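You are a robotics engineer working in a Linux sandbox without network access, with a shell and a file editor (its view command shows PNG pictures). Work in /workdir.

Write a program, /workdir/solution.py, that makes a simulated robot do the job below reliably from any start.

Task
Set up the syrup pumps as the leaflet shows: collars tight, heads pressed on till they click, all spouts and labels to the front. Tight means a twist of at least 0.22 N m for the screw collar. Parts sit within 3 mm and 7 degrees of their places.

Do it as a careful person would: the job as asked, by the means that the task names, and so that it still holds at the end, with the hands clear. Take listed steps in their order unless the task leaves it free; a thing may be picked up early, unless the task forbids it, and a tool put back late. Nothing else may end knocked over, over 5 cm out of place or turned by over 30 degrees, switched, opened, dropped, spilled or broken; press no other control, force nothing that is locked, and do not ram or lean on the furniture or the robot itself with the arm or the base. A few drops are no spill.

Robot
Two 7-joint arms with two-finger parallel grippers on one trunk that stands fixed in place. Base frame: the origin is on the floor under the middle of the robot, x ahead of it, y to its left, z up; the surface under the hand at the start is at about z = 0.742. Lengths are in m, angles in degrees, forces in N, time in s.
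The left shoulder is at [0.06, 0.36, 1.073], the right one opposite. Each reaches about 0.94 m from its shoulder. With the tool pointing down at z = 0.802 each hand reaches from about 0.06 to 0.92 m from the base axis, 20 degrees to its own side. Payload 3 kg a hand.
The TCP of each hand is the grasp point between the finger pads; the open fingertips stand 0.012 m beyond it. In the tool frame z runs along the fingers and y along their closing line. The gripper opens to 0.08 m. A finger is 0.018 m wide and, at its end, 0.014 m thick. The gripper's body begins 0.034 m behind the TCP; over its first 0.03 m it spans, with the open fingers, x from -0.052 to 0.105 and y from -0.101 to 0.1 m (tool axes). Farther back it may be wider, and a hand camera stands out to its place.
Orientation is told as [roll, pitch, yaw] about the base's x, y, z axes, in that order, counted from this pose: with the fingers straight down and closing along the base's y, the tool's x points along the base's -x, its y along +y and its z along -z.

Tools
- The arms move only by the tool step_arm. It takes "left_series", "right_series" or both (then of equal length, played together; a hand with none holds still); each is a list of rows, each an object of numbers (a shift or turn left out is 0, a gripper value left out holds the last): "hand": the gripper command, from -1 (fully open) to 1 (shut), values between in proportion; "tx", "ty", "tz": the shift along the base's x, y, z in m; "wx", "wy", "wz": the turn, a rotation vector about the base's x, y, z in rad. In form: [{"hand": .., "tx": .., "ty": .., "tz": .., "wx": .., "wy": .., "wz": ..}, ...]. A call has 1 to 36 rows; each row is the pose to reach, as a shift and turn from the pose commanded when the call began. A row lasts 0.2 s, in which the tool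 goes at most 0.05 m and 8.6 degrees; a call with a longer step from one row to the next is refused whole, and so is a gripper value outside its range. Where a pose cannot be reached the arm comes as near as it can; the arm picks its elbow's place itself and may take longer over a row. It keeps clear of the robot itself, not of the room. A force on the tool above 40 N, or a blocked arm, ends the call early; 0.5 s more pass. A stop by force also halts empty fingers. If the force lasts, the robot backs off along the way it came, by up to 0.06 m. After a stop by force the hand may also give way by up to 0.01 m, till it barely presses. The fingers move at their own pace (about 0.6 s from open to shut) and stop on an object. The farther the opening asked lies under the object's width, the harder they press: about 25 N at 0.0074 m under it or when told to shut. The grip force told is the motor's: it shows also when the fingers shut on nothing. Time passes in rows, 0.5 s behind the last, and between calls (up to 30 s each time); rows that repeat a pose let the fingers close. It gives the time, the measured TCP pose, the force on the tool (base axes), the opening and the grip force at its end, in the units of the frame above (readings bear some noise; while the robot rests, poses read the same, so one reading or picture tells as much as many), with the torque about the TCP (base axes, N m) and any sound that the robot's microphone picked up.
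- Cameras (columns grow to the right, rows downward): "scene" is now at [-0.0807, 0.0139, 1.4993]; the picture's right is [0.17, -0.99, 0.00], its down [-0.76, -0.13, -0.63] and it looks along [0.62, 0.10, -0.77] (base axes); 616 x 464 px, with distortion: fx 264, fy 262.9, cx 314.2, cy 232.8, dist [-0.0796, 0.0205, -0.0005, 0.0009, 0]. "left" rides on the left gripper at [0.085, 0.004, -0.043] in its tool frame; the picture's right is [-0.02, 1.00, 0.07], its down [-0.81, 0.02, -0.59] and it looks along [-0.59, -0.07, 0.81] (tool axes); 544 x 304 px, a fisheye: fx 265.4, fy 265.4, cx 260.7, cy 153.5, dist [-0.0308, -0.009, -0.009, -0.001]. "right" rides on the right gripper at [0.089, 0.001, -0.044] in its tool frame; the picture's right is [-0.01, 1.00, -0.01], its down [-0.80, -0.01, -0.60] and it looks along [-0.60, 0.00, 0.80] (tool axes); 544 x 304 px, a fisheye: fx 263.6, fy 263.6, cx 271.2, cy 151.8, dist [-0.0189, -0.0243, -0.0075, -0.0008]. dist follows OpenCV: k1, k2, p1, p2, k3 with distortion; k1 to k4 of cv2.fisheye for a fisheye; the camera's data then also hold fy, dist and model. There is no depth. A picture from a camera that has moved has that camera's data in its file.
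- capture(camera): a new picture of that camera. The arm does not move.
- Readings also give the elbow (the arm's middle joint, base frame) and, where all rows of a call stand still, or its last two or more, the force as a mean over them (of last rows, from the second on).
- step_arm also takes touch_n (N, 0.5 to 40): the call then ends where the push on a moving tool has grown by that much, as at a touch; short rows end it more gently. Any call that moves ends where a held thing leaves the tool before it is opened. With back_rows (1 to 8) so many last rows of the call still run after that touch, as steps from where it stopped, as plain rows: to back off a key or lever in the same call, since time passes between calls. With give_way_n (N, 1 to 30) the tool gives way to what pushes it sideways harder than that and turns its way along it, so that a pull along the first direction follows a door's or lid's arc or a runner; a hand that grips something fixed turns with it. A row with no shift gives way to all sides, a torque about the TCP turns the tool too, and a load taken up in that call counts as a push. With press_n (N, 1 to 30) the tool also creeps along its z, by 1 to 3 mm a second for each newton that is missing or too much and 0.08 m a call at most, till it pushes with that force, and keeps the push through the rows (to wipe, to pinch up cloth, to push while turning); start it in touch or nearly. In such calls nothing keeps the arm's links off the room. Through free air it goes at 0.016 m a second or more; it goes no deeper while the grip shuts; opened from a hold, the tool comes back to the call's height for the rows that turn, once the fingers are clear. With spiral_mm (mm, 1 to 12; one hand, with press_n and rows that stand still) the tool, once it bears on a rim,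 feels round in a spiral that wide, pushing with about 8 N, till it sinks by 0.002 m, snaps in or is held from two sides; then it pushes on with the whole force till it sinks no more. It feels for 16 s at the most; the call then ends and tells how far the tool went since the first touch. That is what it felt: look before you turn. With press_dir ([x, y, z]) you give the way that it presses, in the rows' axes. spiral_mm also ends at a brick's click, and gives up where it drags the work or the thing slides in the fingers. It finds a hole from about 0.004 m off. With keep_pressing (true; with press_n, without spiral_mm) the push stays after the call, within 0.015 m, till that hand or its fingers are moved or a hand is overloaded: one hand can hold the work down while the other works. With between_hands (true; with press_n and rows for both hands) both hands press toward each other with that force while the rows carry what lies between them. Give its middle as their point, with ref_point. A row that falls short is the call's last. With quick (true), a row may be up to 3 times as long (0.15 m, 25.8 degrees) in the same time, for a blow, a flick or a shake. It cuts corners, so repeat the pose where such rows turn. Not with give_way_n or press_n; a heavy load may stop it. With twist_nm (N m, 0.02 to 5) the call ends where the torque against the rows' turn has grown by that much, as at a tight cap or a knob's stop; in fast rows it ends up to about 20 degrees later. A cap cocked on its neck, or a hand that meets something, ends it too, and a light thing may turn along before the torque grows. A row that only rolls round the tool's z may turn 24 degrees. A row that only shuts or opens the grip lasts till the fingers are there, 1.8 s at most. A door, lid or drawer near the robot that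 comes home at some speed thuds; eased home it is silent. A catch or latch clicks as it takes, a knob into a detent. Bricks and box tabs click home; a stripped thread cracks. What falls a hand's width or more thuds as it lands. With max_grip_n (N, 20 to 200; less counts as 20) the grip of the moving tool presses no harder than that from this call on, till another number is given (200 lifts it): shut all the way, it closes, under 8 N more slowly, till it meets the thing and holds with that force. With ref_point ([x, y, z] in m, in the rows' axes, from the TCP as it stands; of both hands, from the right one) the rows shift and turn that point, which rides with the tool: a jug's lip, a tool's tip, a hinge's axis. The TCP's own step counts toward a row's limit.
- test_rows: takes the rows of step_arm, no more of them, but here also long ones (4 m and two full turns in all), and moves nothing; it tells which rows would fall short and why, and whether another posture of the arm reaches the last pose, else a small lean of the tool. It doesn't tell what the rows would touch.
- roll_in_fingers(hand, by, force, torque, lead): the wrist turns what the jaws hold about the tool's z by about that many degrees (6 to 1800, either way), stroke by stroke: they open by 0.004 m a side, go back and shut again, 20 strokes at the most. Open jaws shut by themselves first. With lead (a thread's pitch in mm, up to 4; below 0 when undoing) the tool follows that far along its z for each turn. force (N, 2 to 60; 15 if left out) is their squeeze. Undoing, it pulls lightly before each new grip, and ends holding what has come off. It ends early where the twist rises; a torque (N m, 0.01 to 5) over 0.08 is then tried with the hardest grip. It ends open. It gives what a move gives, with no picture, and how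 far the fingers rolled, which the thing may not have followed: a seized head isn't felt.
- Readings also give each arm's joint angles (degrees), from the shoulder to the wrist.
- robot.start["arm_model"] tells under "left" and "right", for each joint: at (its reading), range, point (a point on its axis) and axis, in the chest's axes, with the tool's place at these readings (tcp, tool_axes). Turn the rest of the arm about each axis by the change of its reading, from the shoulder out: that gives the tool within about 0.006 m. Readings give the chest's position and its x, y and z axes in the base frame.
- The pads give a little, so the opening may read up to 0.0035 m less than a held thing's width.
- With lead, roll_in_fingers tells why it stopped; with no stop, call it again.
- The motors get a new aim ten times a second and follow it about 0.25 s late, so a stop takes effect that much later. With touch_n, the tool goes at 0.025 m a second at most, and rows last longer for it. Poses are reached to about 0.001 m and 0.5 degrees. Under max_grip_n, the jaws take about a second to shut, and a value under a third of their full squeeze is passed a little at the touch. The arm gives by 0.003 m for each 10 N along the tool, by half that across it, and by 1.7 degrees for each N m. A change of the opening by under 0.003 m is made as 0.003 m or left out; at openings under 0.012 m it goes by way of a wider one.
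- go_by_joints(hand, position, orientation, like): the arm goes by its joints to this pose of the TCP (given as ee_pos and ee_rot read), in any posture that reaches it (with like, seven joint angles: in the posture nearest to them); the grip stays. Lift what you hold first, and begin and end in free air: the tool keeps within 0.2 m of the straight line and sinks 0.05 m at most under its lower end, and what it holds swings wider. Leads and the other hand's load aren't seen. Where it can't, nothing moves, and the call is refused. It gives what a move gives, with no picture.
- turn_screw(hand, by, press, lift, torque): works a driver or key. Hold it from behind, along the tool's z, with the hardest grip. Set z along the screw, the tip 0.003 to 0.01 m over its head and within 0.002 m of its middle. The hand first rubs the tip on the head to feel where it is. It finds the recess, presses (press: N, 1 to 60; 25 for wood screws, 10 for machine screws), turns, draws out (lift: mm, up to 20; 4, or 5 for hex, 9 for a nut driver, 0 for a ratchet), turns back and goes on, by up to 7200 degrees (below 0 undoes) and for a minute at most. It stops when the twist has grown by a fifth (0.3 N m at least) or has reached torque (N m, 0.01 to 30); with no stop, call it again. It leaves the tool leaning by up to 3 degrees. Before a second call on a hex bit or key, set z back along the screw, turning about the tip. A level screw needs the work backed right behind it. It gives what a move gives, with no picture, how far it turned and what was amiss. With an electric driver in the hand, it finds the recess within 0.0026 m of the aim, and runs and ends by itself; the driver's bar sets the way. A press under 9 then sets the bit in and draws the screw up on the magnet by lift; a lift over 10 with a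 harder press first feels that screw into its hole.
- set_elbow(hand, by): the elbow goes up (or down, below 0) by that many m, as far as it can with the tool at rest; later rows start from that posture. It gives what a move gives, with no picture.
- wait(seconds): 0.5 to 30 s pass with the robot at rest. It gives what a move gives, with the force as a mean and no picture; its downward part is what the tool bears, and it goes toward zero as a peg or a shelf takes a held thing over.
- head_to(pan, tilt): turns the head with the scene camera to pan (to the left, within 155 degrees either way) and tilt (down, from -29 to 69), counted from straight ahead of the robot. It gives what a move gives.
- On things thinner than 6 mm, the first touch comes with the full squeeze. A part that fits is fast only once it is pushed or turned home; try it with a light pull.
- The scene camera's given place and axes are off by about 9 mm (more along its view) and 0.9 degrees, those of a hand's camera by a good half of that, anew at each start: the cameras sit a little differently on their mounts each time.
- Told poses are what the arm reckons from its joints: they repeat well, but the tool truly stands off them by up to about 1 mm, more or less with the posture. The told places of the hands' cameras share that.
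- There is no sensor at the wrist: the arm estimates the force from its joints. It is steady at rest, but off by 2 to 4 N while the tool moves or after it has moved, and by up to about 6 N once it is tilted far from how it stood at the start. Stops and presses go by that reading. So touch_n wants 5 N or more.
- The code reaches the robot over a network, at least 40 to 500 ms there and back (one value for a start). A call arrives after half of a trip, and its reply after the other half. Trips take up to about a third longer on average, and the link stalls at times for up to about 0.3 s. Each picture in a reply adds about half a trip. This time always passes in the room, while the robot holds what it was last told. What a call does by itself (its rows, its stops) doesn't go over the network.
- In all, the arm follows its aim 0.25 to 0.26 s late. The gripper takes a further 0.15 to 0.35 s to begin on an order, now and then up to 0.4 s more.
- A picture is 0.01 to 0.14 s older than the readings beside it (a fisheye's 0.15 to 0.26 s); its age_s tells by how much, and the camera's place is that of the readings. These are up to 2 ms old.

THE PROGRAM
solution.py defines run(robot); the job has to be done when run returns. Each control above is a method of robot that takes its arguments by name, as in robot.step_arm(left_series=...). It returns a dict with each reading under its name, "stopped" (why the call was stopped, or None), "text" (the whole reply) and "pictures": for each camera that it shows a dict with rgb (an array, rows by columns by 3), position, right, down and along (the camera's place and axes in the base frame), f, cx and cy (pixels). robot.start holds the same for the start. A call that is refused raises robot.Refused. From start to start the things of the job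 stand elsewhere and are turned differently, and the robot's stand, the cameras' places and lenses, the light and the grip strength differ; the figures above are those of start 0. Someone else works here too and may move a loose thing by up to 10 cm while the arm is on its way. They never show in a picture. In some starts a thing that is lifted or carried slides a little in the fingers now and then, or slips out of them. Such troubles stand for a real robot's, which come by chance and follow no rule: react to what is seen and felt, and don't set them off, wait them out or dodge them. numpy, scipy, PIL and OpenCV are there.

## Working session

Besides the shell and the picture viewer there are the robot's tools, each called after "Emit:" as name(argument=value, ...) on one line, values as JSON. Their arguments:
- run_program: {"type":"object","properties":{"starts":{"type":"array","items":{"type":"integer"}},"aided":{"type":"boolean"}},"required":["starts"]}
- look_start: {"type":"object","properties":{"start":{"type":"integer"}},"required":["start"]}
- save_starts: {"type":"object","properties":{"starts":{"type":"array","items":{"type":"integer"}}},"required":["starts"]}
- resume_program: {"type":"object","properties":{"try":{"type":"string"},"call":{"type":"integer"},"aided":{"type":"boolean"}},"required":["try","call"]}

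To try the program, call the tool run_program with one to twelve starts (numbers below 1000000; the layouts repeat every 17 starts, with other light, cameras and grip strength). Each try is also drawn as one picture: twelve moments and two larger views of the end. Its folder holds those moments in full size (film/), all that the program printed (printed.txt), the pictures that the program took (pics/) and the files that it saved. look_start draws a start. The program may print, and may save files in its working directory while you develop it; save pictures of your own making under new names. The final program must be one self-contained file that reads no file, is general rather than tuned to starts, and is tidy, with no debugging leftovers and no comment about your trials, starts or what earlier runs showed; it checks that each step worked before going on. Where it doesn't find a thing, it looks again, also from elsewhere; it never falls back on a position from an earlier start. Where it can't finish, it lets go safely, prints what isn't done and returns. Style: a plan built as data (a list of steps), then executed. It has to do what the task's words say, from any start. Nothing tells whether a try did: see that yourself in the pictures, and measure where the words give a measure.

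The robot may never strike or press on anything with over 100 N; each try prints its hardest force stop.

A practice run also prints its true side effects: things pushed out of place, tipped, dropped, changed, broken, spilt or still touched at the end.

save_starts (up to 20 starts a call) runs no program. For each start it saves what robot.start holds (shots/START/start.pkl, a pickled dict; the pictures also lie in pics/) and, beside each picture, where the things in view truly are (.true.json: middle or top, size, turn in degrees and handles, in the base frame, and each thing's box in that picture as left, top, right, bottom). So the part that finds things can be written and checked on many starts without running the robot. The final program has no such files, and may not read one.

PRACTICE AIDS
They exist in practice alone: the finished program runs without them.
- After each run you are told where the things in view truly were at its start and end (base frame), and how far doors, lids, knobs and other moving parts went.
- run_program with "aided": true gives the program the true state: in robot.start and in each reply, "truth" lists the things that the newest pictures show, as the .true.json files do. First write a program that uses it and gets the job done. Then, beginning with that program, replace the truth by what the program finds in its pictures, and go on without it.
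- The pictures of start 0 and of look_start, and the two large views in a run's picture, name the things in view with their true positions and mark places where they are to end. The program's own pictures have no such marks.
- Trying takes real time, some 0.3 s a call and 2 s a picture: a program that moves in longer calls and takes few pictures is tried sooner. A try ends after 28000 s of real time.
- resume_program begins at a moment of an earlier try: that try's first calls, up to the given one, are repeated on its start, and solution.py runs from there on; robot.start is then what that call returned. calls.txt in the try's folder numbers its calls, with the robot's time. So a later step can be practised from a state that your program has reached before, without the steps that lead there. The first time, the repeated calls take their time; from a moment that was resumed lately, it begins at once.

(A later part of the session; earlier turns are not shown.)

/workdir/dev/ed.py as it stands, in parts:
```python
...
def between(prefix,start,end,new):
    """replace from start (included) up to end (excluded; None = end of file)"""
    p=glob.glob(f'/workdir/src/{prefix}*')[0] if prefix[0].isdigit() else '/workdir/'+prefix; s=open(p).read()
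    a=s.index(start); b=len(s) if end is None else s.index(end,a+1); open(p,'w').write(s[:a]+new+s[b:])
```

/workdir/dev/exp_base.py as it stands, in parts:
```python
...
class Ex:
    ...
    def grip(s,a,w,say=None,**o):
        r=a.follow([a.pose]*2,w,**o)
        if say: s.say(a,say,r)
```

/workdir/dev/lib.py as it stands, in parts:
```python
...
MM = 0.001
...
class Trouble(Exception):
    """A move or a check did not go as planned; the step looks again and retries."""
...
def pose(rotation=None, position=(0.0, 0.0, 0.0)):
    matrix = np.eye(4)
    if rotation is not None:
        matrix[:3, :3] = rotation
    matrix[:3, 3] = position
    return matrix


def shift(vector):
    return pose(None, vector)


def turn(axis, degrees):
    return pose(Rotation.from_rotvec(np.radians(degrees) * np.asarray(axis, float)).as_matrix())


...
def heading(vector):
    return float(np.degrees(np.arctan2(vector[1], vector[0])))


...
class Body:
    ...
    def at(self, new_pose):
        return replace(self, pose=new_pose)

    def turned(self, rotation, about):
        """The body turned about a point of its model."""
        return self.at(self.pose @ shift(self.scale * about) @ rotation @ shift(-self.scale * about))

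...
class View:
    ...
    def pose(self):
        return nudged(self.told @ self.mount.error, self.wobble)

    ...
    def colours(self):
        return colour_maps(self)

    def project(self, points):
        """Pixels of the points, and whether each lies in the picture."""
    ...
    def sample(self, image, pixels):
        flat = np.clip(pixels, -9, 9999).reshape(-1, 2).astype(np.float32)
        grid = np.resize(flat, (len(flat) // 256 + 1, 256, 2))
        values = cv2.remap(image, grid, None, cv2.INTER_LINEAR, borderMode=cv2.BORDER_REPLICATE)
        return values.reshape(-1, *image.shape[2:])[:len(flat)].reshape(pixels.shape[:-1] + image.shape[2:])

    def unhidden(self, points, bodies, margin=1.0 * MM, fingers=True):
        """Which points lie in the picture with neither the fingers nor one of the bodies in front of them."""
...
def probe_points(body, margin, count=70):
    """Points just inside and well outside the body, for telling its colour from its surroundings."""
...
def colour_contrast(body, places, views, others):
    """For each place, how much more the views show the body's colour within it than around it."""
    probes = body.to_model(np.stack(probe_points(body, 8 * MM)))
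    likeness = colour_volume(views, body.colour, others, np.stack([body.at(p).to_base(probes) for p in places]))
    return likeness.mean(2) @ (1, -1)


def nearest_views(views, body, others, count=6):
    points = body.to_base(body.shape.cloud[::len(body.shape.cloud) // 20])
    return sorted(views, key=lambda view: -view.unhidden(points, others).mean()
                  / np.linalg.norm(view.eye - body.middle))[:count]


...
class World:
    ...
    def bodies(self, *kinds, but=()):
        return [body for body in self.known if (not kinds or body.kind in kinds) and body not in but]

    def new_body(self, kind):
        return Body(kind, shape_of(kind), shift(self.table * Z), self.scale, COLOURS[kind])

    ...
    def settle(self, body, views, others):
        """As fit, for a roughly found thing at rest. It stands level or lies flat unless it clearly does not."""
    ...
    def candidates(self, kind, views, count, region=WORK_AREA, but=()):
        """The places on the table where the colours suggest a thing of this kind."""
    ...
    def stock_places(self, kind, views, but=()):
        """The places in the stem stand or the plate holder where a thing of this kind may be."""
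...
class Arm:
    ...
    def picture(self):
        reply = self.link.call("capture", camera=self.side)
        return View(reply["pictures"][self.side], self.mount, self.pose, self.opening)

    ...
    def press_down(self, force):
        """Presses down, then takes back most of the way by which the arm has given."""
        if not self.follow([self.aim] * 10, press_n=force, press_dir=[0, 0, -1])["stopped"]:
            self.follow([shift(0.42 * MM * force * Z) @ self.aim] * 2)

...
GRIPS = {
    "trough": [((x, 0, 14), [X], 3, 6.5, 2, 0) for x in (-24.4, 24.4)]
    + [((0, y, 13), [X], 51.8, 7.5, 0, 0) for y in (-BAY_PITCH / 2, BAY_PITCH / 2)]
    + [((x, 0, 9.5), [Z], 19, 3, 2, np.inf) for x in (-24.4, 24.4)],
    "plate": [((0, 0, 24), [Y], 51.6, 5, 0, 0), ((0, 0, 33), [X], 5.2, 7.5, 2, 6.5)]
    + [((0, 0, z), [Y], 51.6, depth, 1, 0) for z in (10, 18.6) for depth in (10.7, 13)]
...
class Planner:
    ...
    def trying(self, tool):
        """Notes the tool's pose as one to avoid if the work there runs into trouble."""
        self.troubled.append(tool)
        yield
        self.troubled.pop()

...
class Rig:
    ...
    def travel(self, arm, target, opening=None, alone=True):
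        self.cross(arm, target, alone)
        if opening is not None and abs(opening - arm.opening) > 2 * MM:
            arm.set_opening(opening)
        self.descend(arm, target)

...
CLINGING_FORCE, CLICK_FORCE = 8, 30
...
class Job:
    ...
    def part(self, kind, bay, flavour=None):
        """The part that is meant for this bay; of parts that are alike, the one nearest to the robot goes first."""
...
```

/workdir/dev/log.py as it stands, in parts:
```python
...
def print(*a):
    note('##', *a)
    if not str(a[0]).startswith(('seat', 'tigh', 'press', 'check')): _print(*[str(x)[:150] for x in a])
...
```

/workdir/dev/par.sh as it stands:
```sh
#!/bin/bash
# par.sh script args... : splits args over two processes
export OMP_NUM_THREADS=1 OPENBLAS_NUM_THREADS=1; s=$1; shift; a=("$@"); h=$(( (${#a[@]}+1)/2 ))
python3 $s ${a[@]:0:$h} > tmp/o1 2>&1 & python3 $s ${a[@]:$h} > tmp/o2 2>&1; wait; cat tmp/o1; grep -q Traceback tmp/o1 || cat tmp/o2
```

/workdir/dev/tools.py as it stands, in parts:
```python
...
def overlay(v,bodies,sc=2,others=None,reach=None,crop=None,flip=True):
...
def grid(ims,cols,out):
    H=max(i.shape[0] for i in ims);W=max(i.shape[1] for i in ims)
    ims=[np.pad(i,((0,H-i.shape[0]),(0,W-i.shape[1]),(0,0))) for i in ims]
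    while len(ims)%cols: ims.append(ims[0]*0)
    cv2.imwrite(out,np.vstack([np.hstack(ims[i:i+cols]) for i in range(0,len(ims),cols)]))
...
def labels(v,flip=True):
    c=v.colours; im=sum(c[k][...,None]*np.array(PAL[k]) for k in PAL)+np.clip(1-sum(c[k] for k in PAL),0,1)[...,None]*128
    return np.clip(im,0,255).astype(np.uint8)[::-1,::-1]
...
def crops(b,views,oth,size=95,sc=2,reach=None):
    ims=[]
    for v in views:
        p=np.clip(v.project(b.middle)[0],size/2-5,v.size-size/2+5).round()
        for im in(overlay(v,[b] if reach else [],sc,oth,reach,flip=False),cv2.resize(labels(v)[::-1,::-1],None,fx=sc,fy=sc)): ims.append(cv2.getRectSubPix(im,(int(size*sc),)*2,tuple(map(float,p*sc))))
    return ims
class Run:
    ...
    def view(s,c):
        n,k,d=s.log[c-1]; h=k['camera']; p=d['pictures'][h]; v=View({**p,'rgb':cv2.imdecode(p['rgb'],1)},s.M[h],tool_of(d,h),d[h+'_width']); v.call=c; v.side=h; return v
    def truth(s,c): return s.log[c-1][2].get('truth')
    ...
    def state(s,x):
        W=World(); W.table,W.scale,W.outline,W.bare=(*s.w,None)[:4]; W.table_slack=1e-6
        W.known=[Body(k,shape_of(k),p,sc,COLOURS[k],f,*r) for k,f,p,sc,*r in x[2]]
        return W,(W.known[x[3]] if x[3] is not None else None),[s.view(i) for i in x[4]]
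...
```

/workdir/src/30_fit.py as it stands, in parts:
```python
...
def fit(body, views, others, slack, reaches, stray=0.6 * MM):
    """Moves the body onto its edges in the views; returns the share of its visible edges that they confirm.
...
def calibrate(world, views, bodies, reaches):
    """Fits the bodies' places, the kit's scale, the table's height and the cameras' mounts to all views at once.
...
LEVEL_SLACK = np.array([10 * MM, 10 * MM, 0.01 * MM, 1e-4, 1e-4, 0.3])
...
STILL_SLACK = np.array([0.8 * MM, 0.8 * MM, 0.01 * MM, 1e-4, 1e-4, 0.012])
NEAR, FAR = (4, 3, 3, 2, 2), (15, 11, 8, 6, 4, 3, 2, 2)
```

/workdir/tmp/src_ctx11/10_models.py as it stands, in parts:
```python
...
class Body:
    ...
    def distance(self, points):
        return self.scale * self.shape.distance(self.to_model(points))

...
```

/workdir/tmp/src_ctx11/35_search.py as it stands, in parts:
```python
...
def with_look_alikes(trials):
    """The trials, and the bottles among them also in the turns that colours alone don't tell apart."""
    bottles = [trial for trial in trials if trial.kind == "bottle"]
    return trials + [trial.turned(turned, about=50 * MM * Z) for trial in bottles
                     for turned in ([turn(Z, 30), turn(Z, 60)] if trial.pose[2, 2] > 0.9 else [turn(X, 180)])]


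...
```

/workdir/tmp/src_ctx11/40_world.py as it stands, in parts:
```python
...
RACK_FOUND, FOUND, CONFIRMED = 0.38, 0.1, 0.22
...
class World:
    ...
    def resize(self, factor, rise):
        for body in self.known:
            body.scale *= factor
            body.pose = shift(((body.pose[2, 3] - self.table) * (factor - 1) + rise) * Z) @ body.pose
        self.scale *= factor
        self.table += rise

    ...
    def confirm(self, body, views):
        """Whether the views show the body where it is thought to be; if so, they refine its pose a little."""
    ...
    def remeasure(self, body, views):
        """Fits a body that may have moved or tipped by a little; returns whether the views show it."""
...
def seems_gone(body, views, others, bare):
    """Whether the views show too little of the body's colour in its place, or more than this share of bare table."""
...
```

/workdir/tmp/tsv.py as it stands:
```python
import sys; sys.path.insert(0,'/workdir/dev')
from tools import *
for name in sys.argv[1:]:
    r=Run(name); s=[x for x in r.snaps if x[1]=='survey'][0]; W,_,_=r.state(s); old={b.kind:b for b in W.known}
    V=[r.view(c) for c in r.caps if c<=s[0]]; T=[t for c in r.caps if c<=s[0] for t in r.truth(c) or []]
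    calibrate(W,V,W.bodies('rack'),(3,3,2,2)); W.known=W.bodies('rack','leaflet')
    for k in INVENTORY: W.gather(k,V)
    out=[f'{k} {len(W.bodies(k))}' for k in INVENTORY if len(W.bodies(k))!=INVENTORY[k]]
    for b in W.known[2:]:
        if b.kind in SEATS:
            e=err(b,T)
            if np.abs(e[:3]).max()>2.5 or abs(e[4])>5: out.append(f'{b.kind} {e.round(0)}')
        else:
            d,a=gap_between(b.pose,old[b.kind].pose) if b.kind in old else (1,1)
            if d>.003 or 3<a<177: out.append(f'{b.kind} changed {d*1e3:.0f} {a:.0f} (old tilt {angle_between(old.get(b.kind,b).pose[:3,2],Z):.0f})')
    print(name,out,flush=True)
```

```bash
cd /workdir && sed -n '/^class Link/,$p' src/50_arm.py; dev/L 039_start88 845 900 170 | head -24; dev/C 039_start88 858 868 60
```

```text
class Link:
    """The robot's calls, with its latest readings and a count of the clicks that it has heard."""

    def __init__(self, robot):
        self.robot = robot
        self.readings = dict(robot.start)
        self.clicks = 0

    def call(self, name, **arguments):
        try:
            reply = getattr(self.robot, name)(**arguments)
        except self.robot.Refused as refusal:
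            raise Refusal(f"{name} was refused: {refusal}") from refusal
        self.readings.update(reply)
        self.clicks += any(sound in str(reply.get("heard")) for sound in ("snap", "click"))
        return reply


class Arm:
    """One arm with its gripper and camera.

    aim is the pose from which the next rows count; load is the part that it holds, and grip how it holds it."""

    def __init__(self, link, side):
        start = link.readings
        chest = pose(Rotation.from_matrix(np.transpose(start["chest axes"])).as_matrix(), start["chest position"])
        self.link, self.side = link, side
        self.kinematics = Kinematics(start["arm_model"][side], chest)
        self.mount = Mount()
        self.told_camera = inverse(self.pose) @ View(start["pictures"][side], self.mount, self.pose, 0).told
        self.shoulder = self.kinematics.points[0]
        self.outward = np.sign(self.shoulder[1])
        self.home = self.parking_place(0.0)
        self.aim = self.pose
        self.load = self.grip = self.partner = None

    def parking_place(self, aside):
        """A pose close to the shoulder, this far toward the arm's own side."""
        return shift(self.shoulder + (np.sqrt(0.27 ** 2 - aside ** 2), aside * self.outward, 0.07)) @ DOWN

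    def reading(self, name):
        return np.asarray(self.link.readings[f"{self.side}_{name}"], float)

    @property
    def pose(self):
        rotation = Rotation.from_euler("xyz", self.reading("ee_rot"), degrees=True).as_matrix()
        return pose(rotation, self.reading("ee_pos")) @ DOWN

    @property
    def joints(self):
        return np.radians(self.reading("joint angles"))

    @property
    def opening(self):
        return float(self.reading("width"))

    @property
    def camera(self):
        """The camera's pose in the tool frame."""
        return self.told_camera @ self.mount.error

    def spare(self, tools, distance_field=None):
        """The degrees that the joints have to spare at each pose.

        It is below 0 out of reach, at the parked other arm, and where the wrist or the forearm would meet something."""
        postures, spare = self.kinematics.solve(tools)
        parked = np.array([self.partner.shoulder[:2], self.partner.home[:2, 3]])
        free = np.linalg.norm(tip_and_wrist(tools)[..., None, :2] - parked, axis=-1).min((0, 2)) > 0.28
        if distance_field:
            free &= distance_field(self.kinematics.links(postures)).min(1) > LINK_RADIUS
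        return np.where(free, spare, -99.0)

    def viewpoint(self, target, distance, yaw, lean):
        """The tool pose that puts the target in the middle of the picture."""
        tool = turn(Z, yaw) @ turn(Y, lean) @ DOWN
        return shift(target - apply(tool @ self.camera, distance * Z)) @ tool

    def picture(self):
        reply = self.link.call("capture", camera=self.side)
        return View(reply["pictures"][self.side], self.mount, self.pose, self.opening)

    def route(self, target, speed):
        """Rows straight to the target, turning the way that the wrist's range allows."""
        spin = 0.0
        if gap_between(self.pose, target)[1] > 20:
            spin = self.kinematics.heading_change(self.joints, self.kinematics.solve([target])[0][0])
        return glide(self.pose, target, speed, spin)

    def command(self, name, **arguments):
        """Makes a call that moves this arm. The load goes along, and has to be there afterwards."""
        reply = self.link.call(name, **arguments)
        self.aim = self.pose
        if self.load is not None:
            self.load.pose = self.pose @ inverse(self.grip.tool)
            if "left the tool" in (reply["stopped"] or "") or self.opening < 0.6 * self.grip.width - 2.5 * MM:
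                part, self.load = self.load, None
                part.lost = True
                raise Trouble(f"the {part.kind} has slipped out of the fingers")
        return reply

    def follow(self, poses, opening=None, **options):
        """Plays the poses as rows; returns the last reply, which tells whether something stopped them."""
        hand = {} if opening is None else {"hand": float(np.clip(1 - 2 * opening / FULL_OPENING, -1, 1))}
        for first in range(0, len(poses), MAX_ROWS):
            chunk = poses[first:first + MAX_ROWS]
            rows = [dict(zip(("tx", "ty", "tz", "wx", "wy", "wz"), twist_between(self.aim, p).tolist()), **hand)
                    for p in chunk]
            reply = self.command("step_arm", **{f"{self.side}_series": rows}, **options)
            distance, angle = gap_between(self.pose, chunk[-1])
            if reply["stopped"] or distance > 0.01:
                break
            if distance < 2 * MM and angle < 1.5 and "press_n" not in options:
                self.aim = nudged(chunk[-1], 0.35 * twist_between(chunk[-1], self.pose))
        return reply

    def is_at(self, target):
        distance, angle = gap_between(self.pose, target)
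        return distance < 6 * MM and angle < 4

    def check_arrival(self, target, reply):
        if not self.is_at(target):
            raise Trouble(f"the {self.side} arm did not arrive: {reply['stopped'] or 'it fell short'}")

    def move(self, target, speed=NEAR_SPEED, **options):
        """Moves straight to the target. After a press the rows count from too deep, so a second go may be needed."""
        for least_distance, least_angle in ((0.2 * MM, 0.3), (3 * MM, 3), (6 * MM, 4)):
            distance, angle = gap_between(self.pose, target)
            if distance < least_distance and angle < least_angle:
                return
            reply = self.follow([*self.route(target, speed), target], **options)
            if reply["stopped"]:
                break
        self.check_arrival(target, reply)

    def hop(self, target, posture):
        """Goes to the target by the joints, which keeps the elbow in its place; returns whether there was a way."""
        try:
            reply = self.command("go_by_joints", hand=self.side, position=target[:3, 3].tolist(),
                                 orientation=roll_pitch_yaw(target @ DOWN).tolist(), like=np.degrees(posture).tolist())
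        except Refusal:
            return False
        self.check_arrival(target, reply)
        return True

    def creep(self, target):
        """Moves among the things, and stops at an unforeseen touch."""
        self.move(target, touch_n=9)

    def feel(self, target, force=5.5):
        """Moves toward the target till the tool or its load touches something; returns whether it did."""
        return bool(self.follow(self.route(target, TOUCH_SPEED), touch_n=force)["stopped"])

    def spiral(self):
        """Feels round for a way down."""
        self.follow([self.aim] * 3, press_n=8, press_dir=[0, 0, -1], spiral_mm=4)

    def press_down(self, force):
        """Presses down, then takes back most of the way by which the arm has given."""
        if not self.follow([self.aim] * 10, press_n=force, press_dir=[0, 0, -1])["stopped"]:
            self.follow([shift(0.42 * MM * force * Z) @ self.aim] * 2)

    def set_opening(self, opening):
        self.follow([self.aim] * 2, opening)

    def roll(self, steps, angle):
        """Rolls the tool on in small steps; returns the torque about the vertical at rest after each."""
        start, torques = self.aim, []
        for step in range(steps):
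            replies = [self.follow([start @ turn(Z, angle * (step + third / 3)) for third in (1, 2, 3)])]
            replies += [self.link.call("wait", seconds=0.5) for _ in range(2)]
            torques.append(np.mean([reply[f"{self.side}_ft_torque"][2] for reply in replies]))
        return torques
[847] confirm True 0.85 0.85 0.86 moved 0.2 0.1 err -1.0 -0.0 -0.8 yaw 0 tilt 0/0
[847] legs [('left', 33, 0, 'lean', 0, [0.645, 0.085, 0.906])] True from [0.663 0.335 0.772]
[851] confirm True 0.61 0.62 0.69 moved 0.2 0.1 err -0.8 -0.0 -0.8 yaw 0 tilt 0/0
[856] measure_load 0.24 0.44 0.59 max 0.66 moved 7.3 16.3 err -1.0 -0.5 -0.4 yaw -0 tilt 16/14
[858] step_arm left [0.6501 0.0861 0.9447] F [-0.4, 0.0, -2.9] stopped in row 10 touch
[858] lowered [0.4 0.8 8.3]
[868] step_arm left [0.6461 0.086 0.9494] F [-0.2, 0.0, -0.3] stopped in row 8 touch
[868] REFUSED None 0 step_arm was refused: 35 is not a number from 1 to 30
[868] ## seat head (bay 1): step_arm was refused: 35 is not a number from 1 to 30
[870] recovered
[880] remeasure True 0.42 0.43 moved 0.5 0.1 err -0.1 0.3 -1.0 yaw -0 tilt 0/0
[888] remeasure True 0.59 0.66 moved 3.1 0.9 err -0.5 -0.1 1.4 yaw -0 tilt 0/1
[888] STEP seat head (bay 2) t 2311 cpu 186
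[893] confirm True 0.84 0.83 0.85 moved 0.1 0.1 err -0.8 0.3 -0.8 yaw -0 tilt 0/0
[893] legs [('left', 33, 0, 'lean', 0, [0.646, 0.002, 0.906])] True from [0.675 0.28 0.772]
[897] confirm True 0.62 0.62 0.7 moved 0.2 0.0 err -0.6 0.3 -0.8 yaw -0 tilt 0/0
858 step l 2242.5 [0.65  0.086 0.945] [ 0 16  3] w 0.0315 [-0.4, 0.0, -2.9] 5.5 (11, [0.0, -0.0, -0.031]) stopped in row 10 (left hand): the force on the tool changed
859 step l 2245.5 [0.653 0.086 0.941] [ 0 16  3] w 0.0315 [-4.6, 4.0, 30.2]  (10, [0.0, 0.0, 0.0]) 
860 step l 2246.8 [0.652 0.086 0.941] [ 0 16  3] w 0.0313 [1.3, 0.4, 6.8]  (2, [0.0, 0.0, 0.013]) 
861 step l 2249.0 [0.652 0.086 0.941] [ 0 16  3] w 0.0504 [0.1, -0.1, -1.1]  (2, [0.0, 0.0, 0.0]) 
862 step l 2250.6 [0.656 0.086 0.959] [ 0 16  3] w 0.0504 [0.8, 0.0, -1.8]  (3, [0.006, 0.0, 0.023]) 
863 step l 2251.9 [0.658 0.086 0.964] [ 0 16  3] w 0.0504 [0.6, -0.7, -1.5]  (2, [0.002, 0.0, 0.005]) 
864 step l 2253.3 [0.659 0.086 0.971] [ 0 16  3] w 0.0504 [1.1, -1.2, -2.7]  (2, [-0.0, -0.0, 0.007]) 
865 go_b l 2256.2 [0.645 0.085 0.971] [  0   0 -75] w 0.0504 [1.1, -0.4, -1.7]   
866 step l 2257.9 [0.645 0.085 0.971] [  0   0 -75] w 0.0 [1.1, -0.3, -1.3]  (2, [0.0, 0.0, 0.0]) 
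867 step l 2259.3 [0.645 0.086 0.966] [  0   0 -75] w 0.0 [-1.5, -0.7, -1.5] 9 (2, [0.0, 0.001, -0.005]) 
868 step l 2261.9 [0.646 0.086 0.949] [  0   0 -75] w 0.0 [-0.2, 0.0, -0.3] 5.5 (10, [0.0, 0.0, -0.028]) stopped in row 8 (left hand): the force on the tool changed 
```

```bash
cd /workdir && dev/e <<'E'
sub('70','''"""Presses the head home and level with the shut fingertips, harder if it has yet to click."""''','''"""Presses the head home and level with the shut fingertips, less hard if it has clicked already."""''')
sub('70','''arm.press_down(CLICK_FORCE + (-10 if head.fast else 5))''','''arm.press_down(CLICK_FORCE - 10 * head.fast)''')
E
dev/p <<'E'
r=Run('039_start84')
ims=[]
for c in (357,644,1001):
    W,b,V=r.at(c,'remeasure'); oth=W.bodies(but=[b])
    points = probe_points(b, 6 * MM, 400)[0]
    for v in V:
        px=v.project(points)[0]; seen=v.unhidden(points,oth)
        print(c,v.side,seen.sum(),[round(float(v.sample(v.colours[k],px)[seen].mean()),2) for k in ('white','table','wood','metal')],v.mount.table_tint.round(2))
    if c!=644: ims+=crops(b,V,oth,130,1)
grid(ims,8,'tmp/a.png')
E
```

```text
357 right 320 [0.83, 0.13, 0.03, 0.86] [0.01 0.05 4.83]
357 right 319 [0.32, 0.0, 0.55, 0.76] [0.01 0.05 4.83]
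357 right 315 [0.74, 0.0, 0.34, 0.88] [0.01 0.05 4.83]
357 right 188 [0.7, 0.0, 0.34, 0.91] [0.01 0.05 4.83]
644 right 188 [0.76, 0.19, 0.03, 0.81] [0.01 0.05 4.83]
644 right 188 [0.64, 0.0, 0.42, 0.92] [0.01 0.05 4.83]
644 right 188 [0.71, 0.0, 0.25, 0.98] [0.01 0.05 4.83]
644 right 188 [0.67, 0.22, 0.0, 0.77] [0.01 0.05 4.83]
1001 right 120 [0.8, 0.0, 0.0, 1.0] [0.01 0.05 4.83]
1001 right 120 [0.66, 0.0, 0.31, 0.98] [0.01 0.05 4.83]
1001 right 120 [0.51, 0.0, 0.34, 0.93] [0.01 0.05 4.83]
1001 right 120 [0.65, 0.2, 0.01, 0.78] [0.01 0.05 4.83]
```

View /workdir/tmp/a.png

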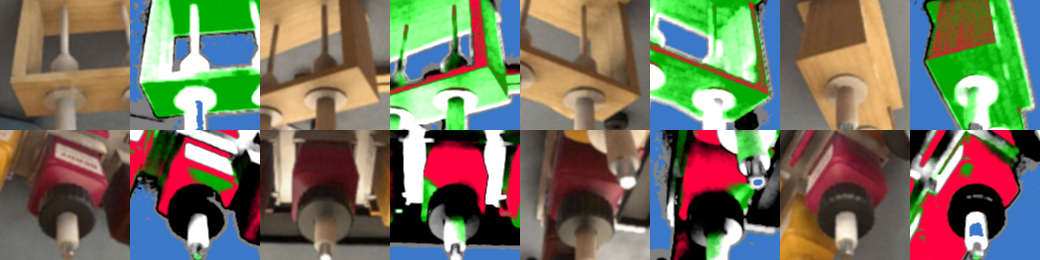

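```bash
cd /workdir && grep -n "CLICK_FORCE" src/70_handling.py && dev/e <<'E'
sub('40','''# The share of a thing that has to show its colour.
LEAST_COLOUR = {"vivid": 0.08, "white": 0.18, "dark": 0.5, "wood": 0.0}
''','''# The share of a thing that has to show its colour, and the share of it that may look like the table.
COLOUR_SHARES = {"vivid": (0.08, 0.015), "white": (0.18, 0.14), "dark": (0.5, 0.015), "wood": (0.0, 0.05)}
''')
sub('40','''seems_gone(body, views, self.bodies(but=[body]), bare=0.15)]''','''seems_gone(body, views, self.bodies(but=[body]), lenient=True)]''')
between('40','''        least, bare = (CONFIRMED''','''            return False
''','''        merit, single = fit(still, views, others, STILL_SLACK, NEAR), len(views) == 1
        if merit < CONFIRMED / (1 + single) or seems_gone(still, views, others, lenient=single):
''')
sub('40','''    def remeasure(self, body, views):''','''    def remeasure(self, body, views, lenient=False):''')
sub('40','''not seems_gone(seen, views, others, bare=0.015)''','''not seems_gone(seen, views, others, lenient)''')
sub('40','''def seems_gone(body, views, others, bare):
    """Whether the views show too little of the body's colour in its place, or more than this share of bare table."""
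    points = probe_points(body, 6 * MM, 400)[0]
''','''def seems_gone(body, views, others, lenient):
    """Whether the body's place shows too little of its colour or too much bare table; lenient allows for glare."""
    points, (least, bare) = probe_points(body, 6 * MM, 400)[0], COLOUR_SHARES[body.colour]
    if lenient:
        least, bare = 0.6 * least, bare + 0.11
''')
sub('40','''own.sum() < LEAST_COLOUR[body.colour] * (len(own) - 30)''','''own.sum() < least * (len(own) - 30)''')
sub('60','''                if world.remeasure(part, views):''','''                if world.remeasure(part, views, lenient=radius in (0.8, None)):''')
sub('70','''            self.rig.travel(arm, part.pose @ grip.tool @ back, opening)
        if not self.world.confirm(part, [arm.picture()]):
            raise Trouble(f"the {part.kind} is no longer where it was")
        self.origin = part.pose
        with self.planner.trying(part.pose @ grip.tool):
            arm.creep''','''            self.rig.travel(arm, part.pose @ grip.tool @ back, opening)
            if not self.world.confirm(part, [arm.picture()]):
                raise Trouble(f"the {part.kind} is no longer where it was")
            self.origin = part.pose
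            arm.creep''')
E
grep -n -A10 "def confirm" src/40_world.py; dev/L 039_start80 0 50 150 | grep -i "stem\|stand\|table\|merit"; dev/p <<'E'
r=Run('039_start80')
s=[x for x in r.snaps if x[1]=='survey'][0]; W,_,_=r.state(s)
V=[r.view(c) for c in r.caps if c<=s[0]]
st=W.bodies('stand')[0]; ims=[]
for v in nearest_views(V,st,[],4):
    p=np.clip(v.project(st.middle)[0],95,v.size-95).round()
    for im in(overlay(v,[st]+W.bodies('stem'),2,W.known,flip=False),cv2.resize(labels(v)[::-1,::-1],None,fx=2,fy=2)): ims.append(cv2.resize(cv2.getRectSubPix(im,(380,380),tuple(map(float,p*2))),(280,280),interpolation=cv2.INTER_AREA))
grid(ims,4,'tmp/a.png')
E
```

```text
28:CLINGING_FORCE, CLICK_FORCE = 8, 30
205:            arm.press_down(CLICK_FORCE)
286:        arm.press_down(CLICK_FORCE - 10 * head.fast)
299:    def confirm(self, body, views):
300-        """Whether the views show the body where it is thought to be; if so, they refine its pose a little."""
301-        others, still, moved = self.bodies(but=[body]), body.at(body.pose), body.at(body.pose)
302-        merit, single = fit(still, views, others, STILL_SLACK, NEAR), len(views) == 1
303-        if merit < CONFIRMED / (1 + single) or seems_gone(still, views, others, lenient=single):
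304-            return False
305-        if self.settle(moved, views, others) > merit + 0.15 and not still.matches(moved, 7 * MM):
306-            return False
307-        body.pose = still.pose
308-        return True
309-
[10] rack merits [np.float64(0.57), np.float64(0.26), np.float64(0.26), np.float64(0.25), np.float64(0.25), np.float64(0.25)]
[33] rack merit 0.55
[40] table 0.7324 [0.732] scale 1.025
[40] stem [ 0.745 -0.164 0.818] err 0.0 1.6 -0.2 yaw 0 tilt 0/0
[40] stem [ 0.707 -0.118 0.818] err 0.1 2.3 -0.2 yaw -0 tilt 0/0
[40] stem [0.672 0.749 0.765] err 3.3 822.0 -53.1 yaw 0 tilt 99/0Traceback (most recent call last):
  File "/workdir/tmp/_s14504.py", line 5, in <module>
    st=W.bodies('stand')[0]; ims=[]
       ~~~~~~~~~~~~~~~~~^^^
IndexError: list index out of range
```

View /workdir/tmp/a.png

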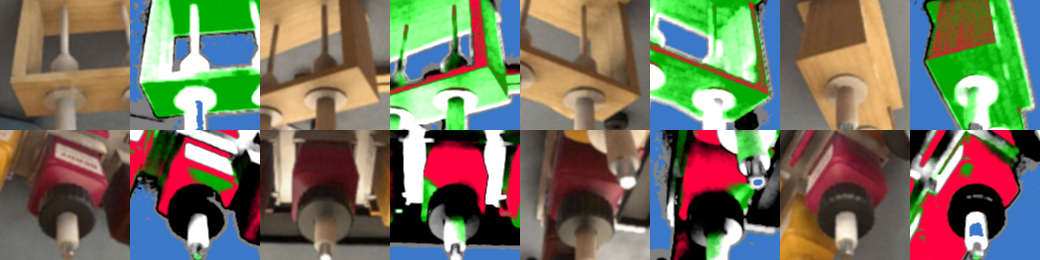

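```bash
cd /workdir; dev/L 039_start80 40 40 80 | grep -v "plate\|collar\|head\|bottle"; dev/p <<'E'
r=Run('039_start80')
s=[x for x in r.snaps if x[1]=='survey'][0]; W,_,_=r.state(s)
V=[r.view(c) for c in r.caps if c<=s[0]]
st=W.bodies('stem')[1]; ims=[]
for v in nearest_views(V,st,[],4):
    print(v.side,v.mount.table_tint.round(2))
    p=np.clip(v.project(st.middle)[0],110,v.size-110).round()
    for im in(overlay(v,[],2,W.known,flip=False),cv2.resize(labels(v)[::-1,::-1],None,fx=2,fy=2)): ims.append(cv2.resize(cv2.getRectSubPix(im,(440,440),tuple(map(float,p*2))),(260,260),interpolation=cv2.INTER_AREA))
grid(ims,4,'tmp/a.png')
E
```

```text
[40] table 0.7324 [0.732] scale 1.025
[40] rack [0.54 0.141 0.752] 
[40] leaflet [0.809 0.36 0.87 ] 
[40] holder [ 0.553 -0.177 0.741] 
[40] board [0.534 0.439 0.739] 
[40] trough [0.376 0.12 0.742] err -0.8 1.1 0.1 yaw 0 tilt 0/0
[40] stem [ 0.745 -0.164 0.818] err 0.0 1.6 -0.2 yaw 0 tilt 0/0
[40] stem [ 0.707 -0.118 0.818] err 0.1 2.3 -0.2 yaw -0 tilt 0/0
[40] stem [0.672 0.749 0.765] err 3.3 822.0 -53.1 yaw 0 tilt 99/0
right [-0.04 -0.08  4.54]
right [-0.04 -0.08  4.54]
right [-0.04 -0.08  4.54]
left [-0.07 -0.07  4.37]
```

View /workdir/tmp/a.png

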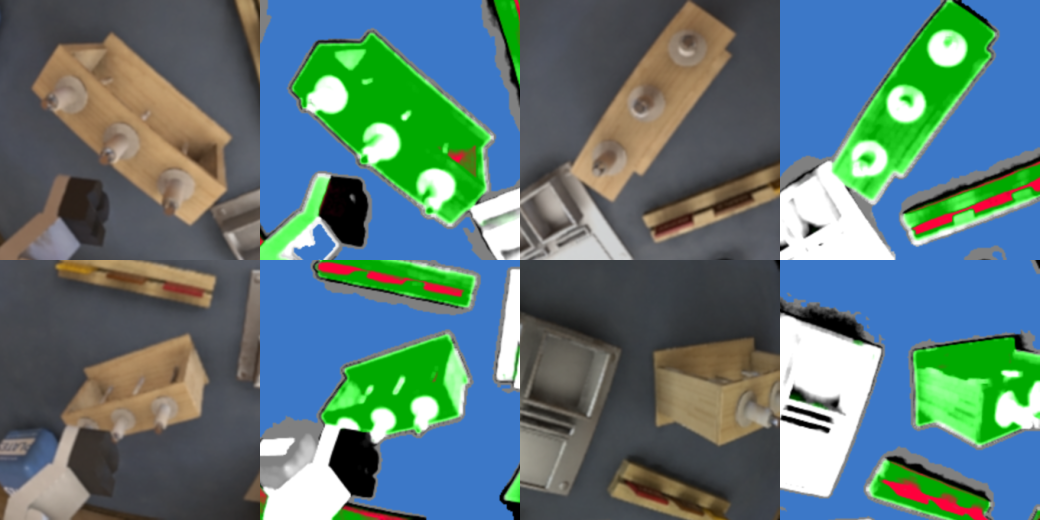

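```bash
cd /workdir && grep -n -B1 -A6 '"stand"' src/10_models.py | head -40; dev/p <<'E'
r=Run('039_start80')
s=[x for x in r.snaps if x[1]=='survey'][0]; W,_,_=r.state(s)
V=[r.view(c) for c in r.caps if c<=s[0]]
calibrate(W,V,W.bodies('rack'),(3,3,2,2))
W.known=W.bodies('rack','leaflet','bottle'); others=W.known
for t in W.candidates('stand',V,10):
    p0=t.pose; near=nearest_views(V,t,others)
    m=W.settle(t,near,others); c=colour_contrast(t,[t.pose],near,others)[0]
    inner = probe_points(t, 6 * MM)[0]
    print(p0[:2,3].round(3),round(heading(p0[:3,0])),'->',t.pose[:2,3].round(3),round(heading(t.pose[:3,0])),round(m,2),round(c,2),round(m*np.sqrt(max(c,0)),2),max(np.mean(o.distance(inner) < -2 * MM) for o in others))
t=W.new_body('stand'); t.pose=shift((.707,-.119,W.table))@turn(Z,39); near=nearest_views(V,t,others)
print(W.settle(t,near,others),colour_contrast(t,[t.pose],near,others),colour_contrast(t,[t.pose],V,others),t.pose[:2,3],heading(t.pose[:3,0]))
E
```

```text
9-STAND_PITCH, STAND_FOOT, HOLDER_FOOT = 58.5, 6.3, 5.0
10:COLOURS = {"rack": "metal", "rack foot": "metal", "leaflet": "metal", "leaflet foot": "metal", "stand": "wood",
11-           "holder": "wood", "board": "wood", "bottle": "vivid", "plate": "vivid", "stem": "white", "trough": "dark",
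12-           "collar": "dark", "head": "dark"}
13-
14-
15-@lru_cache(None)
16-def shape_of(kind):
--
38-        "leaflet foot": ([box((0, 40), 210, (0, 6))], 8.0),
39:        "stand": ([box(41.3, 94, (0, 5)), box(25, (84, 94), (5, 110)), box(25, (-94, -84), (5, 110)),
40-                   box(25, 94, (109, 115))], 6.0),
41-        "holder": ([box(20.4, 114.6, (0, 5)), box((3.6, 20.4), 114.6, (0, 17)),
42-                    box((-20.4, -3.6), 114.6, (0, 17))], 5.0),
43-        "board": ([box(30.6, 79, (0, 12.5))], 5.0),
44-    }[kind])
45-
[ 0.728 -0.116] 15 -> [ 0.716 -0.113] 32 0.21 0.2 0.09 0.0
[ 0.608 -0.084] -60 -> [ 0.615 -0.089] -70 0.05 0.15 0.02 0.0
[0.752 0.74 ] -90 -> [0.77  0.733] -96 0.11 0.08 0.03 0.0
[0.504 0.444] 50 -> [0.496 0.446] 51 0.06 0.04 0.01 0.0
[0.544 0.46 ] 5 -> [0.538 0.463] 20 0.16 0.16 0.06 0.0
[0.68  0.796] 0 -> [0.692 0.821] -3 0.09 0.11 0.03 0.0
[0.608 0.404] -90 -> [0.616 0.412] -84 0.08 0.04 0.01 0.0
[0.4   0.788] 70 -> [0.393 0.826] 69 0.08 0.09 0.02 0.0
[0.656 0.724] -80 -> [0.637 0.733] -85 0.04 0.1 0.01 0.0
[0.496 0.788] -60 -> [0.492 0.845] -47 0.07 0.09 0.02 0.0
0.7486199024350586 [0.3116616] [0.25938746] [ 0.70696141 -0.11832096] 39.44076874569846
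```

```bash
cd /workdir && dev/e <<'E'
sub('35','''    for drop in np.arange(0, high - low, margin):''','''    for drop in np.arange((low - high) * (body.kind == "stand"), high - low, margin):''')
between('35','''def with_look_alikes(trials):''','''def colour_contrast''','''def with_look_alikes(trials):
    """The trials, also in those other poses that colours alone don't tell from them."""
    def changes(trial):
        if trial.kind == "bottle":
            return [turn(Z, 30), turn(Z, 60)] if trial.pose[2, 2] > 0.9 else [turn(X, 180)]
        return {"trough": [shift(4 * MM * X), shift(-4 * MM * X)], "stand": [turn(Z, 15), turn(Z, -15)]}.get(trial.kind, [])

    return trials + [trial.turned(change, about=50 * MM * Z) for trial in trials for change in changes(trial)]


''')
sub('35','''        return {"trough": [shift(4 * MM * X), shift(-4 * MM * X)], "stand": [turn(Z, 15), turn(Z, -15)]}.get(trial.kind, [])
''','''        if trial.kind == "trough":
            return [shift(4 * MM * X), shift(-4 * MM * X)]
        return [turn(Z, 15), turn(Z, -15)] if trial.kind == "stand" else []
''')
sub('60','''looking from more places while a part is missing''','''looking from more places while one is missing''')
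sub('60''','''x''','''x''') if False else None
sub('60',''' for kind in kinds if kind in GRIPS):''',''' for kind in kinds):''')
between('40','''        cell, corner, cloud = 0.01''','''    def resting''','''        def cells(places):
            return tuple(np.moveaxis((places[..., :2] / 0.01 + (50, 120)).astype(int).clip(0, 239), -1, 0))

        cloud = self.cloud(but)
        heights = np.full((240, 240), self.table + (0.125 if len(self.bodies("stem")) == 3 else 0.175))
        np.maximum.at(heights, cells(cloud), cloud[:, 2])
        return points[..., 2] - ndimage.maximum_filter(heights, 7)[cells(points)] - 0.02

''')
E
grep -n -A10 "def headroom" src/40_world.py; grep -n -A14 "def with_look" src/35_search.py; grep -n -A3 "def turned" src/*.py
```

```text
69:    def headroom(self, points, but=()):
70-        """How far each point lies above the height at which it can pass over everything near it."""
71-        def cells(places):
72-            return tuple(np.moveaxis((places[..., :2] / 0.01 + (50, 120)).astype(int).clip(0, 239), -1, 0))
73-
74-        cloud = self.cloud(but)
75-        heights = np.full((240, 240), self.table + (0.125 if len(self.bodies("stem")) == 3 else 0.175))
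76-        np.maximum.at(heights, cells(cloud), cloud[:, 2])
77-        return points[..., 2] - ndimage.maximum_filter(heights, 7)[cells(points)] - 0.02
78-
79-    def resting(self, body, roll, pitch, height):
87:def with_look_alikes(trials):
88-    """The trials, also in those other poses that colours alone don't tell from them."""
89-    def changes(trial):
90-        if trial.kind == "bottle":
91-            return [turn(Z, 30), turn(Z, 60)] if trial.pose[2, 2] > 0.9 else [turn(X, 180)]
92-        if trial.kind == "trough":
93-            return [shift(4 * MM * X), shift(-4 * MM * X)]
94-        return [turn(Z, 15), turn(Z, -15)] if trial.kind == "stand" else []
95-
96-    return trials + [trial.turned(change, about=50 * MM * Z) for trial in trials for change in changes(trial)]
97-
98-
99-def colour_contrast(body, places, views, others):
100-    """For each place, how much more the views show the body's colour within it than around it."""
101-    probes = body.to_model(np.stack(probe_points(body, 8 * MM)))
src/10_models.py:98:    def turned(self, rotation, about):
src/10_models.py-99-        """The body turned about a point of its model."""
src/10_models.py-100-        return self.at(self.pose @ shift(self.scale * about) @ rotation @ shift(-self.scale * about))
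src/10_models.py-101-
```

```bash
cd /workdir; python3 - <<'E'
s=open('tmp/tsv.py').read()
s=s.replace("    print(name,out,flush=True)","""    lo={}
    for b in W.known[2:]:
        oth=W.bodies(but=[b]); near=nearest_views(V,b,oth); t=b.at(b.pose)
        m=fit(t,near,oth,STILL_SLACK,(3,2,2))*np.sqrt(max(colour_contrast(t,[t.pose],near,oth)[0],0)); lo[b.kind]=min(lo.get(b.kind,1),m)
    print(name,' '.join('%s%.0f'%(k[:3],100*m) for k,m in lo.items()),out,flush=True)""")
open('tmp/tsv.py','w').write(s)
E
time dev/par.sh tmp/tsv.py $(ls runs | grep '039_')
```

```text
039_start78 bot35 sta47 hol46 boa34 tro37 pla30 ste32 col74 hea55 []
039_start79 bot28 sta64 hol47 boa50 tro34 pla32 ste38 col68 hea57 []
039_start80 bot26 sta47 hol48 boa33 tro35 pla44 ste22 col64 hea61 ['stand changed 1000 1 (old tilt 0)']
039_start81 bot28 sta56 hol25 boa50 tro39 pla28 ste29 col69 hea51 ['plate [   1.   -1.   -4. -179.    0.]']
039_start82 bot28 sta47 hol34 boa26 tro44 pla37 ste31 col71 hea57 []
039_start83 bot24 sta57 hol44 boa31 tro34 pla29 ste33 col56 hea54 []
039_start84 bot22 sta58 hol50 boa35 tro40 pla34 ste38 col74 hea52 []
039_start85 bot26 sta56 hol42 boa56 tro34 pla19 ste30 col65 hea53 ['plate [-0. -4. -5. -1.  4.]']
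039_start86 bot26 sta53 hol31 boa43 tro42 pla35 ste37 col65 hea52 []
039_start87 bot28 sta56 hol43 boa26 tro31 pla31 ste40 col68 hea64 []
039_start88 bot35 sta45 hol57 boa25 tro38 pla32 ste30 col55 hea66 []
039_start89 bot31 sta60 hol39 boa38 tro33 pla30 ste35 col65 hea54 []
real	4m41.730s
user	9m4.192s
sys	0m6.872s
```

```bash
cd /workdir && for s in 81 85; do grep -h "plate \[" runs/039_start$s/log.txt | cut -c1-120; done; dev/p <<'E'
for name in ('039_start81','039_start85'):
    r=Run(name)
    s=[x for x in r.snaps if x[1]=='survey'][0]; W,_,_=r.state(s)
    V=[r.view(c) for c in r.caps if c<=s[0]]; T=[t for c in r.caps if c<=s[0] for t in r.truth(c) or []]
    calibrate(W,V,W.bodies('rack'),(3,3,2,2))
    W.known=W.bodies('rack','leaflet','bottle','stand','holder','board','trough'); others=W.known; out=[]
    for t in W.stock_places('plate',V):
        e0=err(t,T); near=nearest_views(V,t,others)
        l=t.at(t.pose); lv=fit(l,near,others,LEVEL_SLACK,FAR[1:])
        m=W.settle(t,near,others); c=colour_contrast(t,[t.pose],near,others)[0]
        out.append((round(m*np.sqrt(max(c,0))*(1 if t.on_a_face else .85),2),round(m,2),round(c,2),err(t,T),'level',round(lv,2),err(l,T)[:3]))
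    for o in sorted(out,key=lambda o:-o[0])[:11]: print(*o)
    print()
E
```

```text
[39]    berry plate [ 0.587 -0.268  0.753] err 0.9 -1.5 -0.5 yaw 179 tilt 0/0
[39]    maple plate [ 0.566 -0.128  0.753] err 0.5 -1.4 -0.5 yaw -180 tilt 0/0
[39]    honey plate [ 0.577 -0.198  0.751] err 1.5 -1.2 -3.5 yaw -179 tilt 1/0
[42]    maple plate [ 0.507 -0.334  0.766] err -0.4 -0.6 -0.2 yaw 180 tilt 0/0
[42]    berry plate [ 0.526 -0.258  0.766] err 0.3 -0.5 -0.2 yaw -1 tilt 0/0
[42]    honey plate [ 0.546 -0.184  0.761] err 0.0 -3.4 -4.5 yaw -1 tilt 4/0
0.35 0.56 0.4 [  0.9  -1.5  -0.5 179.4   0. ] level 0.56 [ 0.9 -1.5 -0.5]
0.35 0.55 0.4 [  0.9  -1.5  -0.5 179.4   0. ] level 0.55 [ 0.9 -1.5 -0.5]
0.35 0.55 0.4 [  0.9  -1.5  -0.5 179.4   0. ] level 0.55 [ 0.9 -1.5 -0.5]
0.35 0.55 0.4 [  0.9  -1.5  -0.5 179.4   0. ] level 0.55 [ 0.9 -1.5 -0.5]
0.35 0.55 0.4 [  0.9  -1.4  -0.5 179.4   0. ] level 0.55 [ 0.9 -1.4 -0.5]
0.34 0.56 0.37 [   0.5   -1.4   -0.5 -179.6    0. ] level 0.56 [ 0.5 -1.4 -0.5]
0.34 0.55 0.37 [   0.5   -1.4   -0.5 -179.6    0. ] level 0.55 [ 0.5 -1.4 -0.5]
0.34 0.56 0.37 [   0.5   -1.4   -0.5 -179.6    0. ] level 0.56 [ 0.5 -1.4 -0.5]
0.34 0.55 0.37 [   0.5   -1.3   -0.5 -179.6    0. ] level 0.55 [ 0.5 -1.3 -0.5]
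0.32 0.54 0.35 [   0.4   -1.6   -0.5 -179.8    0. ] level 0.54 [ 0.4 -1.6 -0.5]
0.27 0.38 0.51 [   1.5   -1.1   -3.6 -179.     0.3] level 0.23 [ 0.3  3.  -0.5]

0.29 0.59 0.24 [ -0.4  -0.6  -0.2 179.9   0. ] level 0.59 [-0.4 -0.6 -0.2]
0.28 0.58 0.24 [ -0.4  -0.7  -0.2 180.    0. ] level 0.58 [-0.4 -0.7 -0.2]
0.28 0.58 0.24 [ -0.4  -0.6  -0.2 179.9   0. ] level 0.58 [-0.4 -0.6 -0.2]
0.28 0.58 0.24 [ -0.4  -0.6  -0.2 179.9   0. ] level 0.58 [-0.4 -0.6 -0.2]
0.24 0.52 0.22 [ -0.2   0.4  -0.2 179.7   0. ] level 0.52 [-0.2  0.4 -0.2]
0.23 0.5 0.21 [ 0.3 -0.6 -0.2 -0.5  0. ] level 0.5 [ 0.3 -0.6 -0.2]
0.23 0.5 0.21 [ 0.4 -0.6 -0.2 -0.5  0. ] level 0.5 [ 0.4 -0.6 -0.2]
0.23 0.5 0.21 [ 0.4 -0.5 -0.2 -0.5  0. ] level 0.5 [ 0.4 -0.5 -0.2]
0.16 0.4 0.22 [ 0.1 -3.3 -4.6 -1.1  4.1] level 0.18 [ -1.9 -10.1  -0.2]
0.13 0.29 0.19 [ 0.8 -0.5 -0.2  2.3  0. ] level 0.29 [ 0.8 -0.5 -0.2]
0.12 0.28 0.18 [ 0.1 -2.2 -0.2 -1.9  0. ] level 0.28 [ 0.1 -2.2 -0.2]
```

```bash
cd /workdir && for s in 81 85; do grep -h -A9 "STEP seat the honey plate" runs/039_start$s/log.txt | grep -v "legs\|step_arm" | cut -c1-130; done; dev/L 039_start82 800 816 190; dev/C 039_start82 803 813 70
```

```text
[161] STEP seat the honey plate (bay 3) t 422 cpu 100
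[166]    confirm True 0.64 0.65 0.68 moved 0.6 0.1 err 1.2 -0.7 -3.5 yaw -179 tilt 1/0
[166]    find_print  0.09 0.66 0.3 0.3 moved 0.0 180.0 err 1.2 -0.7 -3.5 yaw 1 tilt 1/0
[172]    confirm True 0.23 0.54 0.68 moved 0.4 0.0 err 0.9 -0.4 -3.5 yaw 1 tilt 1/0
[177]    measure_load  0.19 0.73 0.74 max 0.74 moved 4.2 1.0 err -0.4 -0.4 0.2 yaw 0 tilt 1/1
[181]    lowered [-1.   0.5  1.3]
[189]    confirm True 0.46 0.49 0.57 moved 0.8 0.1 err -0.8 -0.0 -0.9 yaw 0 tilt 0/0
[128] STEP seat the honey plate (bay 3) t 354 cpu 87
[133]    confirm True 0.52 0.66 0.67 max 0.67 moved 1.3 0.2 err 0.7 -2.3 -4.5 yaw -1 tilt 4/0
[133]    find_print  0.92 0.5 0.3 0.3 moved 0.0 0.0 err 0.7 -2.3 -4.5 yaw -1 tilt 4/0
[139]    confirm True 0.43 0.22 0.72 max 0.72 moved 0.5 0.0 err 0.9 -1.9 -4.5 yaw -1 tilt 4/0
[144]    measure_load  0.14 0.72 0.81 max 0.81 moved 5.2 7.2 err -0.1 -0.6 0.2 yaw -0 tilt 7/4
[147]    lowered [0.4 0.7 1.3]
[155]    confirm True 0.29 0.37 0.68 moved 1.1 0.1 err 0.9 -0.2 -0.5 yaw -0 tilt 0/0
[155]    find_print  0.94 0.5 0.3 0.3 moved 0.0 0.0 err 0.9 -0.2 -0.5 yaw -0 tilt 0/0
[800] measure_load 0.4 0.45 0.6 max 0.6 moved 1.0 0.5 err 0.3 -0.8 0.4 yaw -0 tilt 40/40
[806] measure_load 0.57 0.56 0.49 max 0.57 moved 0.3 0.2 err 0.3 -1.0 -0.1 yaw 0 tilt 39/39
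[812] step_arm right [ 0.5146 -0.0411 1.1213] F [0.2, -2.9, -1.0] stopped in row 3 (left hand): force on tool passed its limit at 46 N (readings are from after 
[812] ## seat head (bay 3): right arm did not arrive: stopped in row 3 (left hand): force on tool passed its limit at 46 N (readings are from after stop) (hand on other arm); commanded pose 
803 go_b l 2235.2 [0.541 0.052 1.164] [-36 -39 -53] w 0.0798 [-0.3, -1.8, 0.1]   
804 step l 2237.7 [0.541 0.051 1.164] [-36 -39 -53] w 0.046 [0.5, -1.7, 0.3]  (2, [0.0, 0.0, 0.0]) 
805 capt l None [0.541 0.051 1.164] [-36 -39 -53] w 0.046 [0.5, -1.7, 0.3]   taken
806 capt r None [ 0.522 -0.025  1.112] [ 51   3 -21] w 0.0244 [1.9, -2.3, -2.0]   taken
807 step l 2241.1 [0.541 0.05  1.164] [-36 -39 -53] w 0.046 [0.7, 1.1, 0.6]  (2, [0.0, -0.001, 0.0]) 
808 step l 2245.4 [ 0.529 -0.01   1.113] [-36 -39 -53] w 0.046 [0.2, 1.4, 0.4] 9 (8, [-0.013, -0.06, -0.051]) 
809 step l 2251.6 [ 0.528 -0.01   1.114] [-35 -39 -54] w 0.0329 [-1.6, 0.3, 1.6]  (2, [0.0, 0.0, 0.0]) 
810 step r 2253.3 [ 0.523 -0.026  1.11 ] [ 51   3 -21] w 0.0428 [4.1, -2.2, -6.7]  (2, [0.0, 0.0, 0.0]) 
811 step r 2255.2 [ 0.516 -0.038  1.118] [ 50   3 -21] w 0.043 [14.8, 20.4, -24.9]  (4, [-0.007, -0.022, 0.019]) 
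812 step r 2256.6 [ 0.515 -0.041  1.121] [ 50   3 -21] w 0.0435 [0.2, -2.9, -1.0]  (3, [0.0, -0.009, 0.01]) stopped in row 3 (left hand): the force on the tool passed its limit a
813 step r 2259.9 [ 0.515 -0.04   1.187] [ 50   3 -21] w 0.0435 [1.2, -1.7, -1.7]  (7, [0.0, 0.0, 0.066]) 
```

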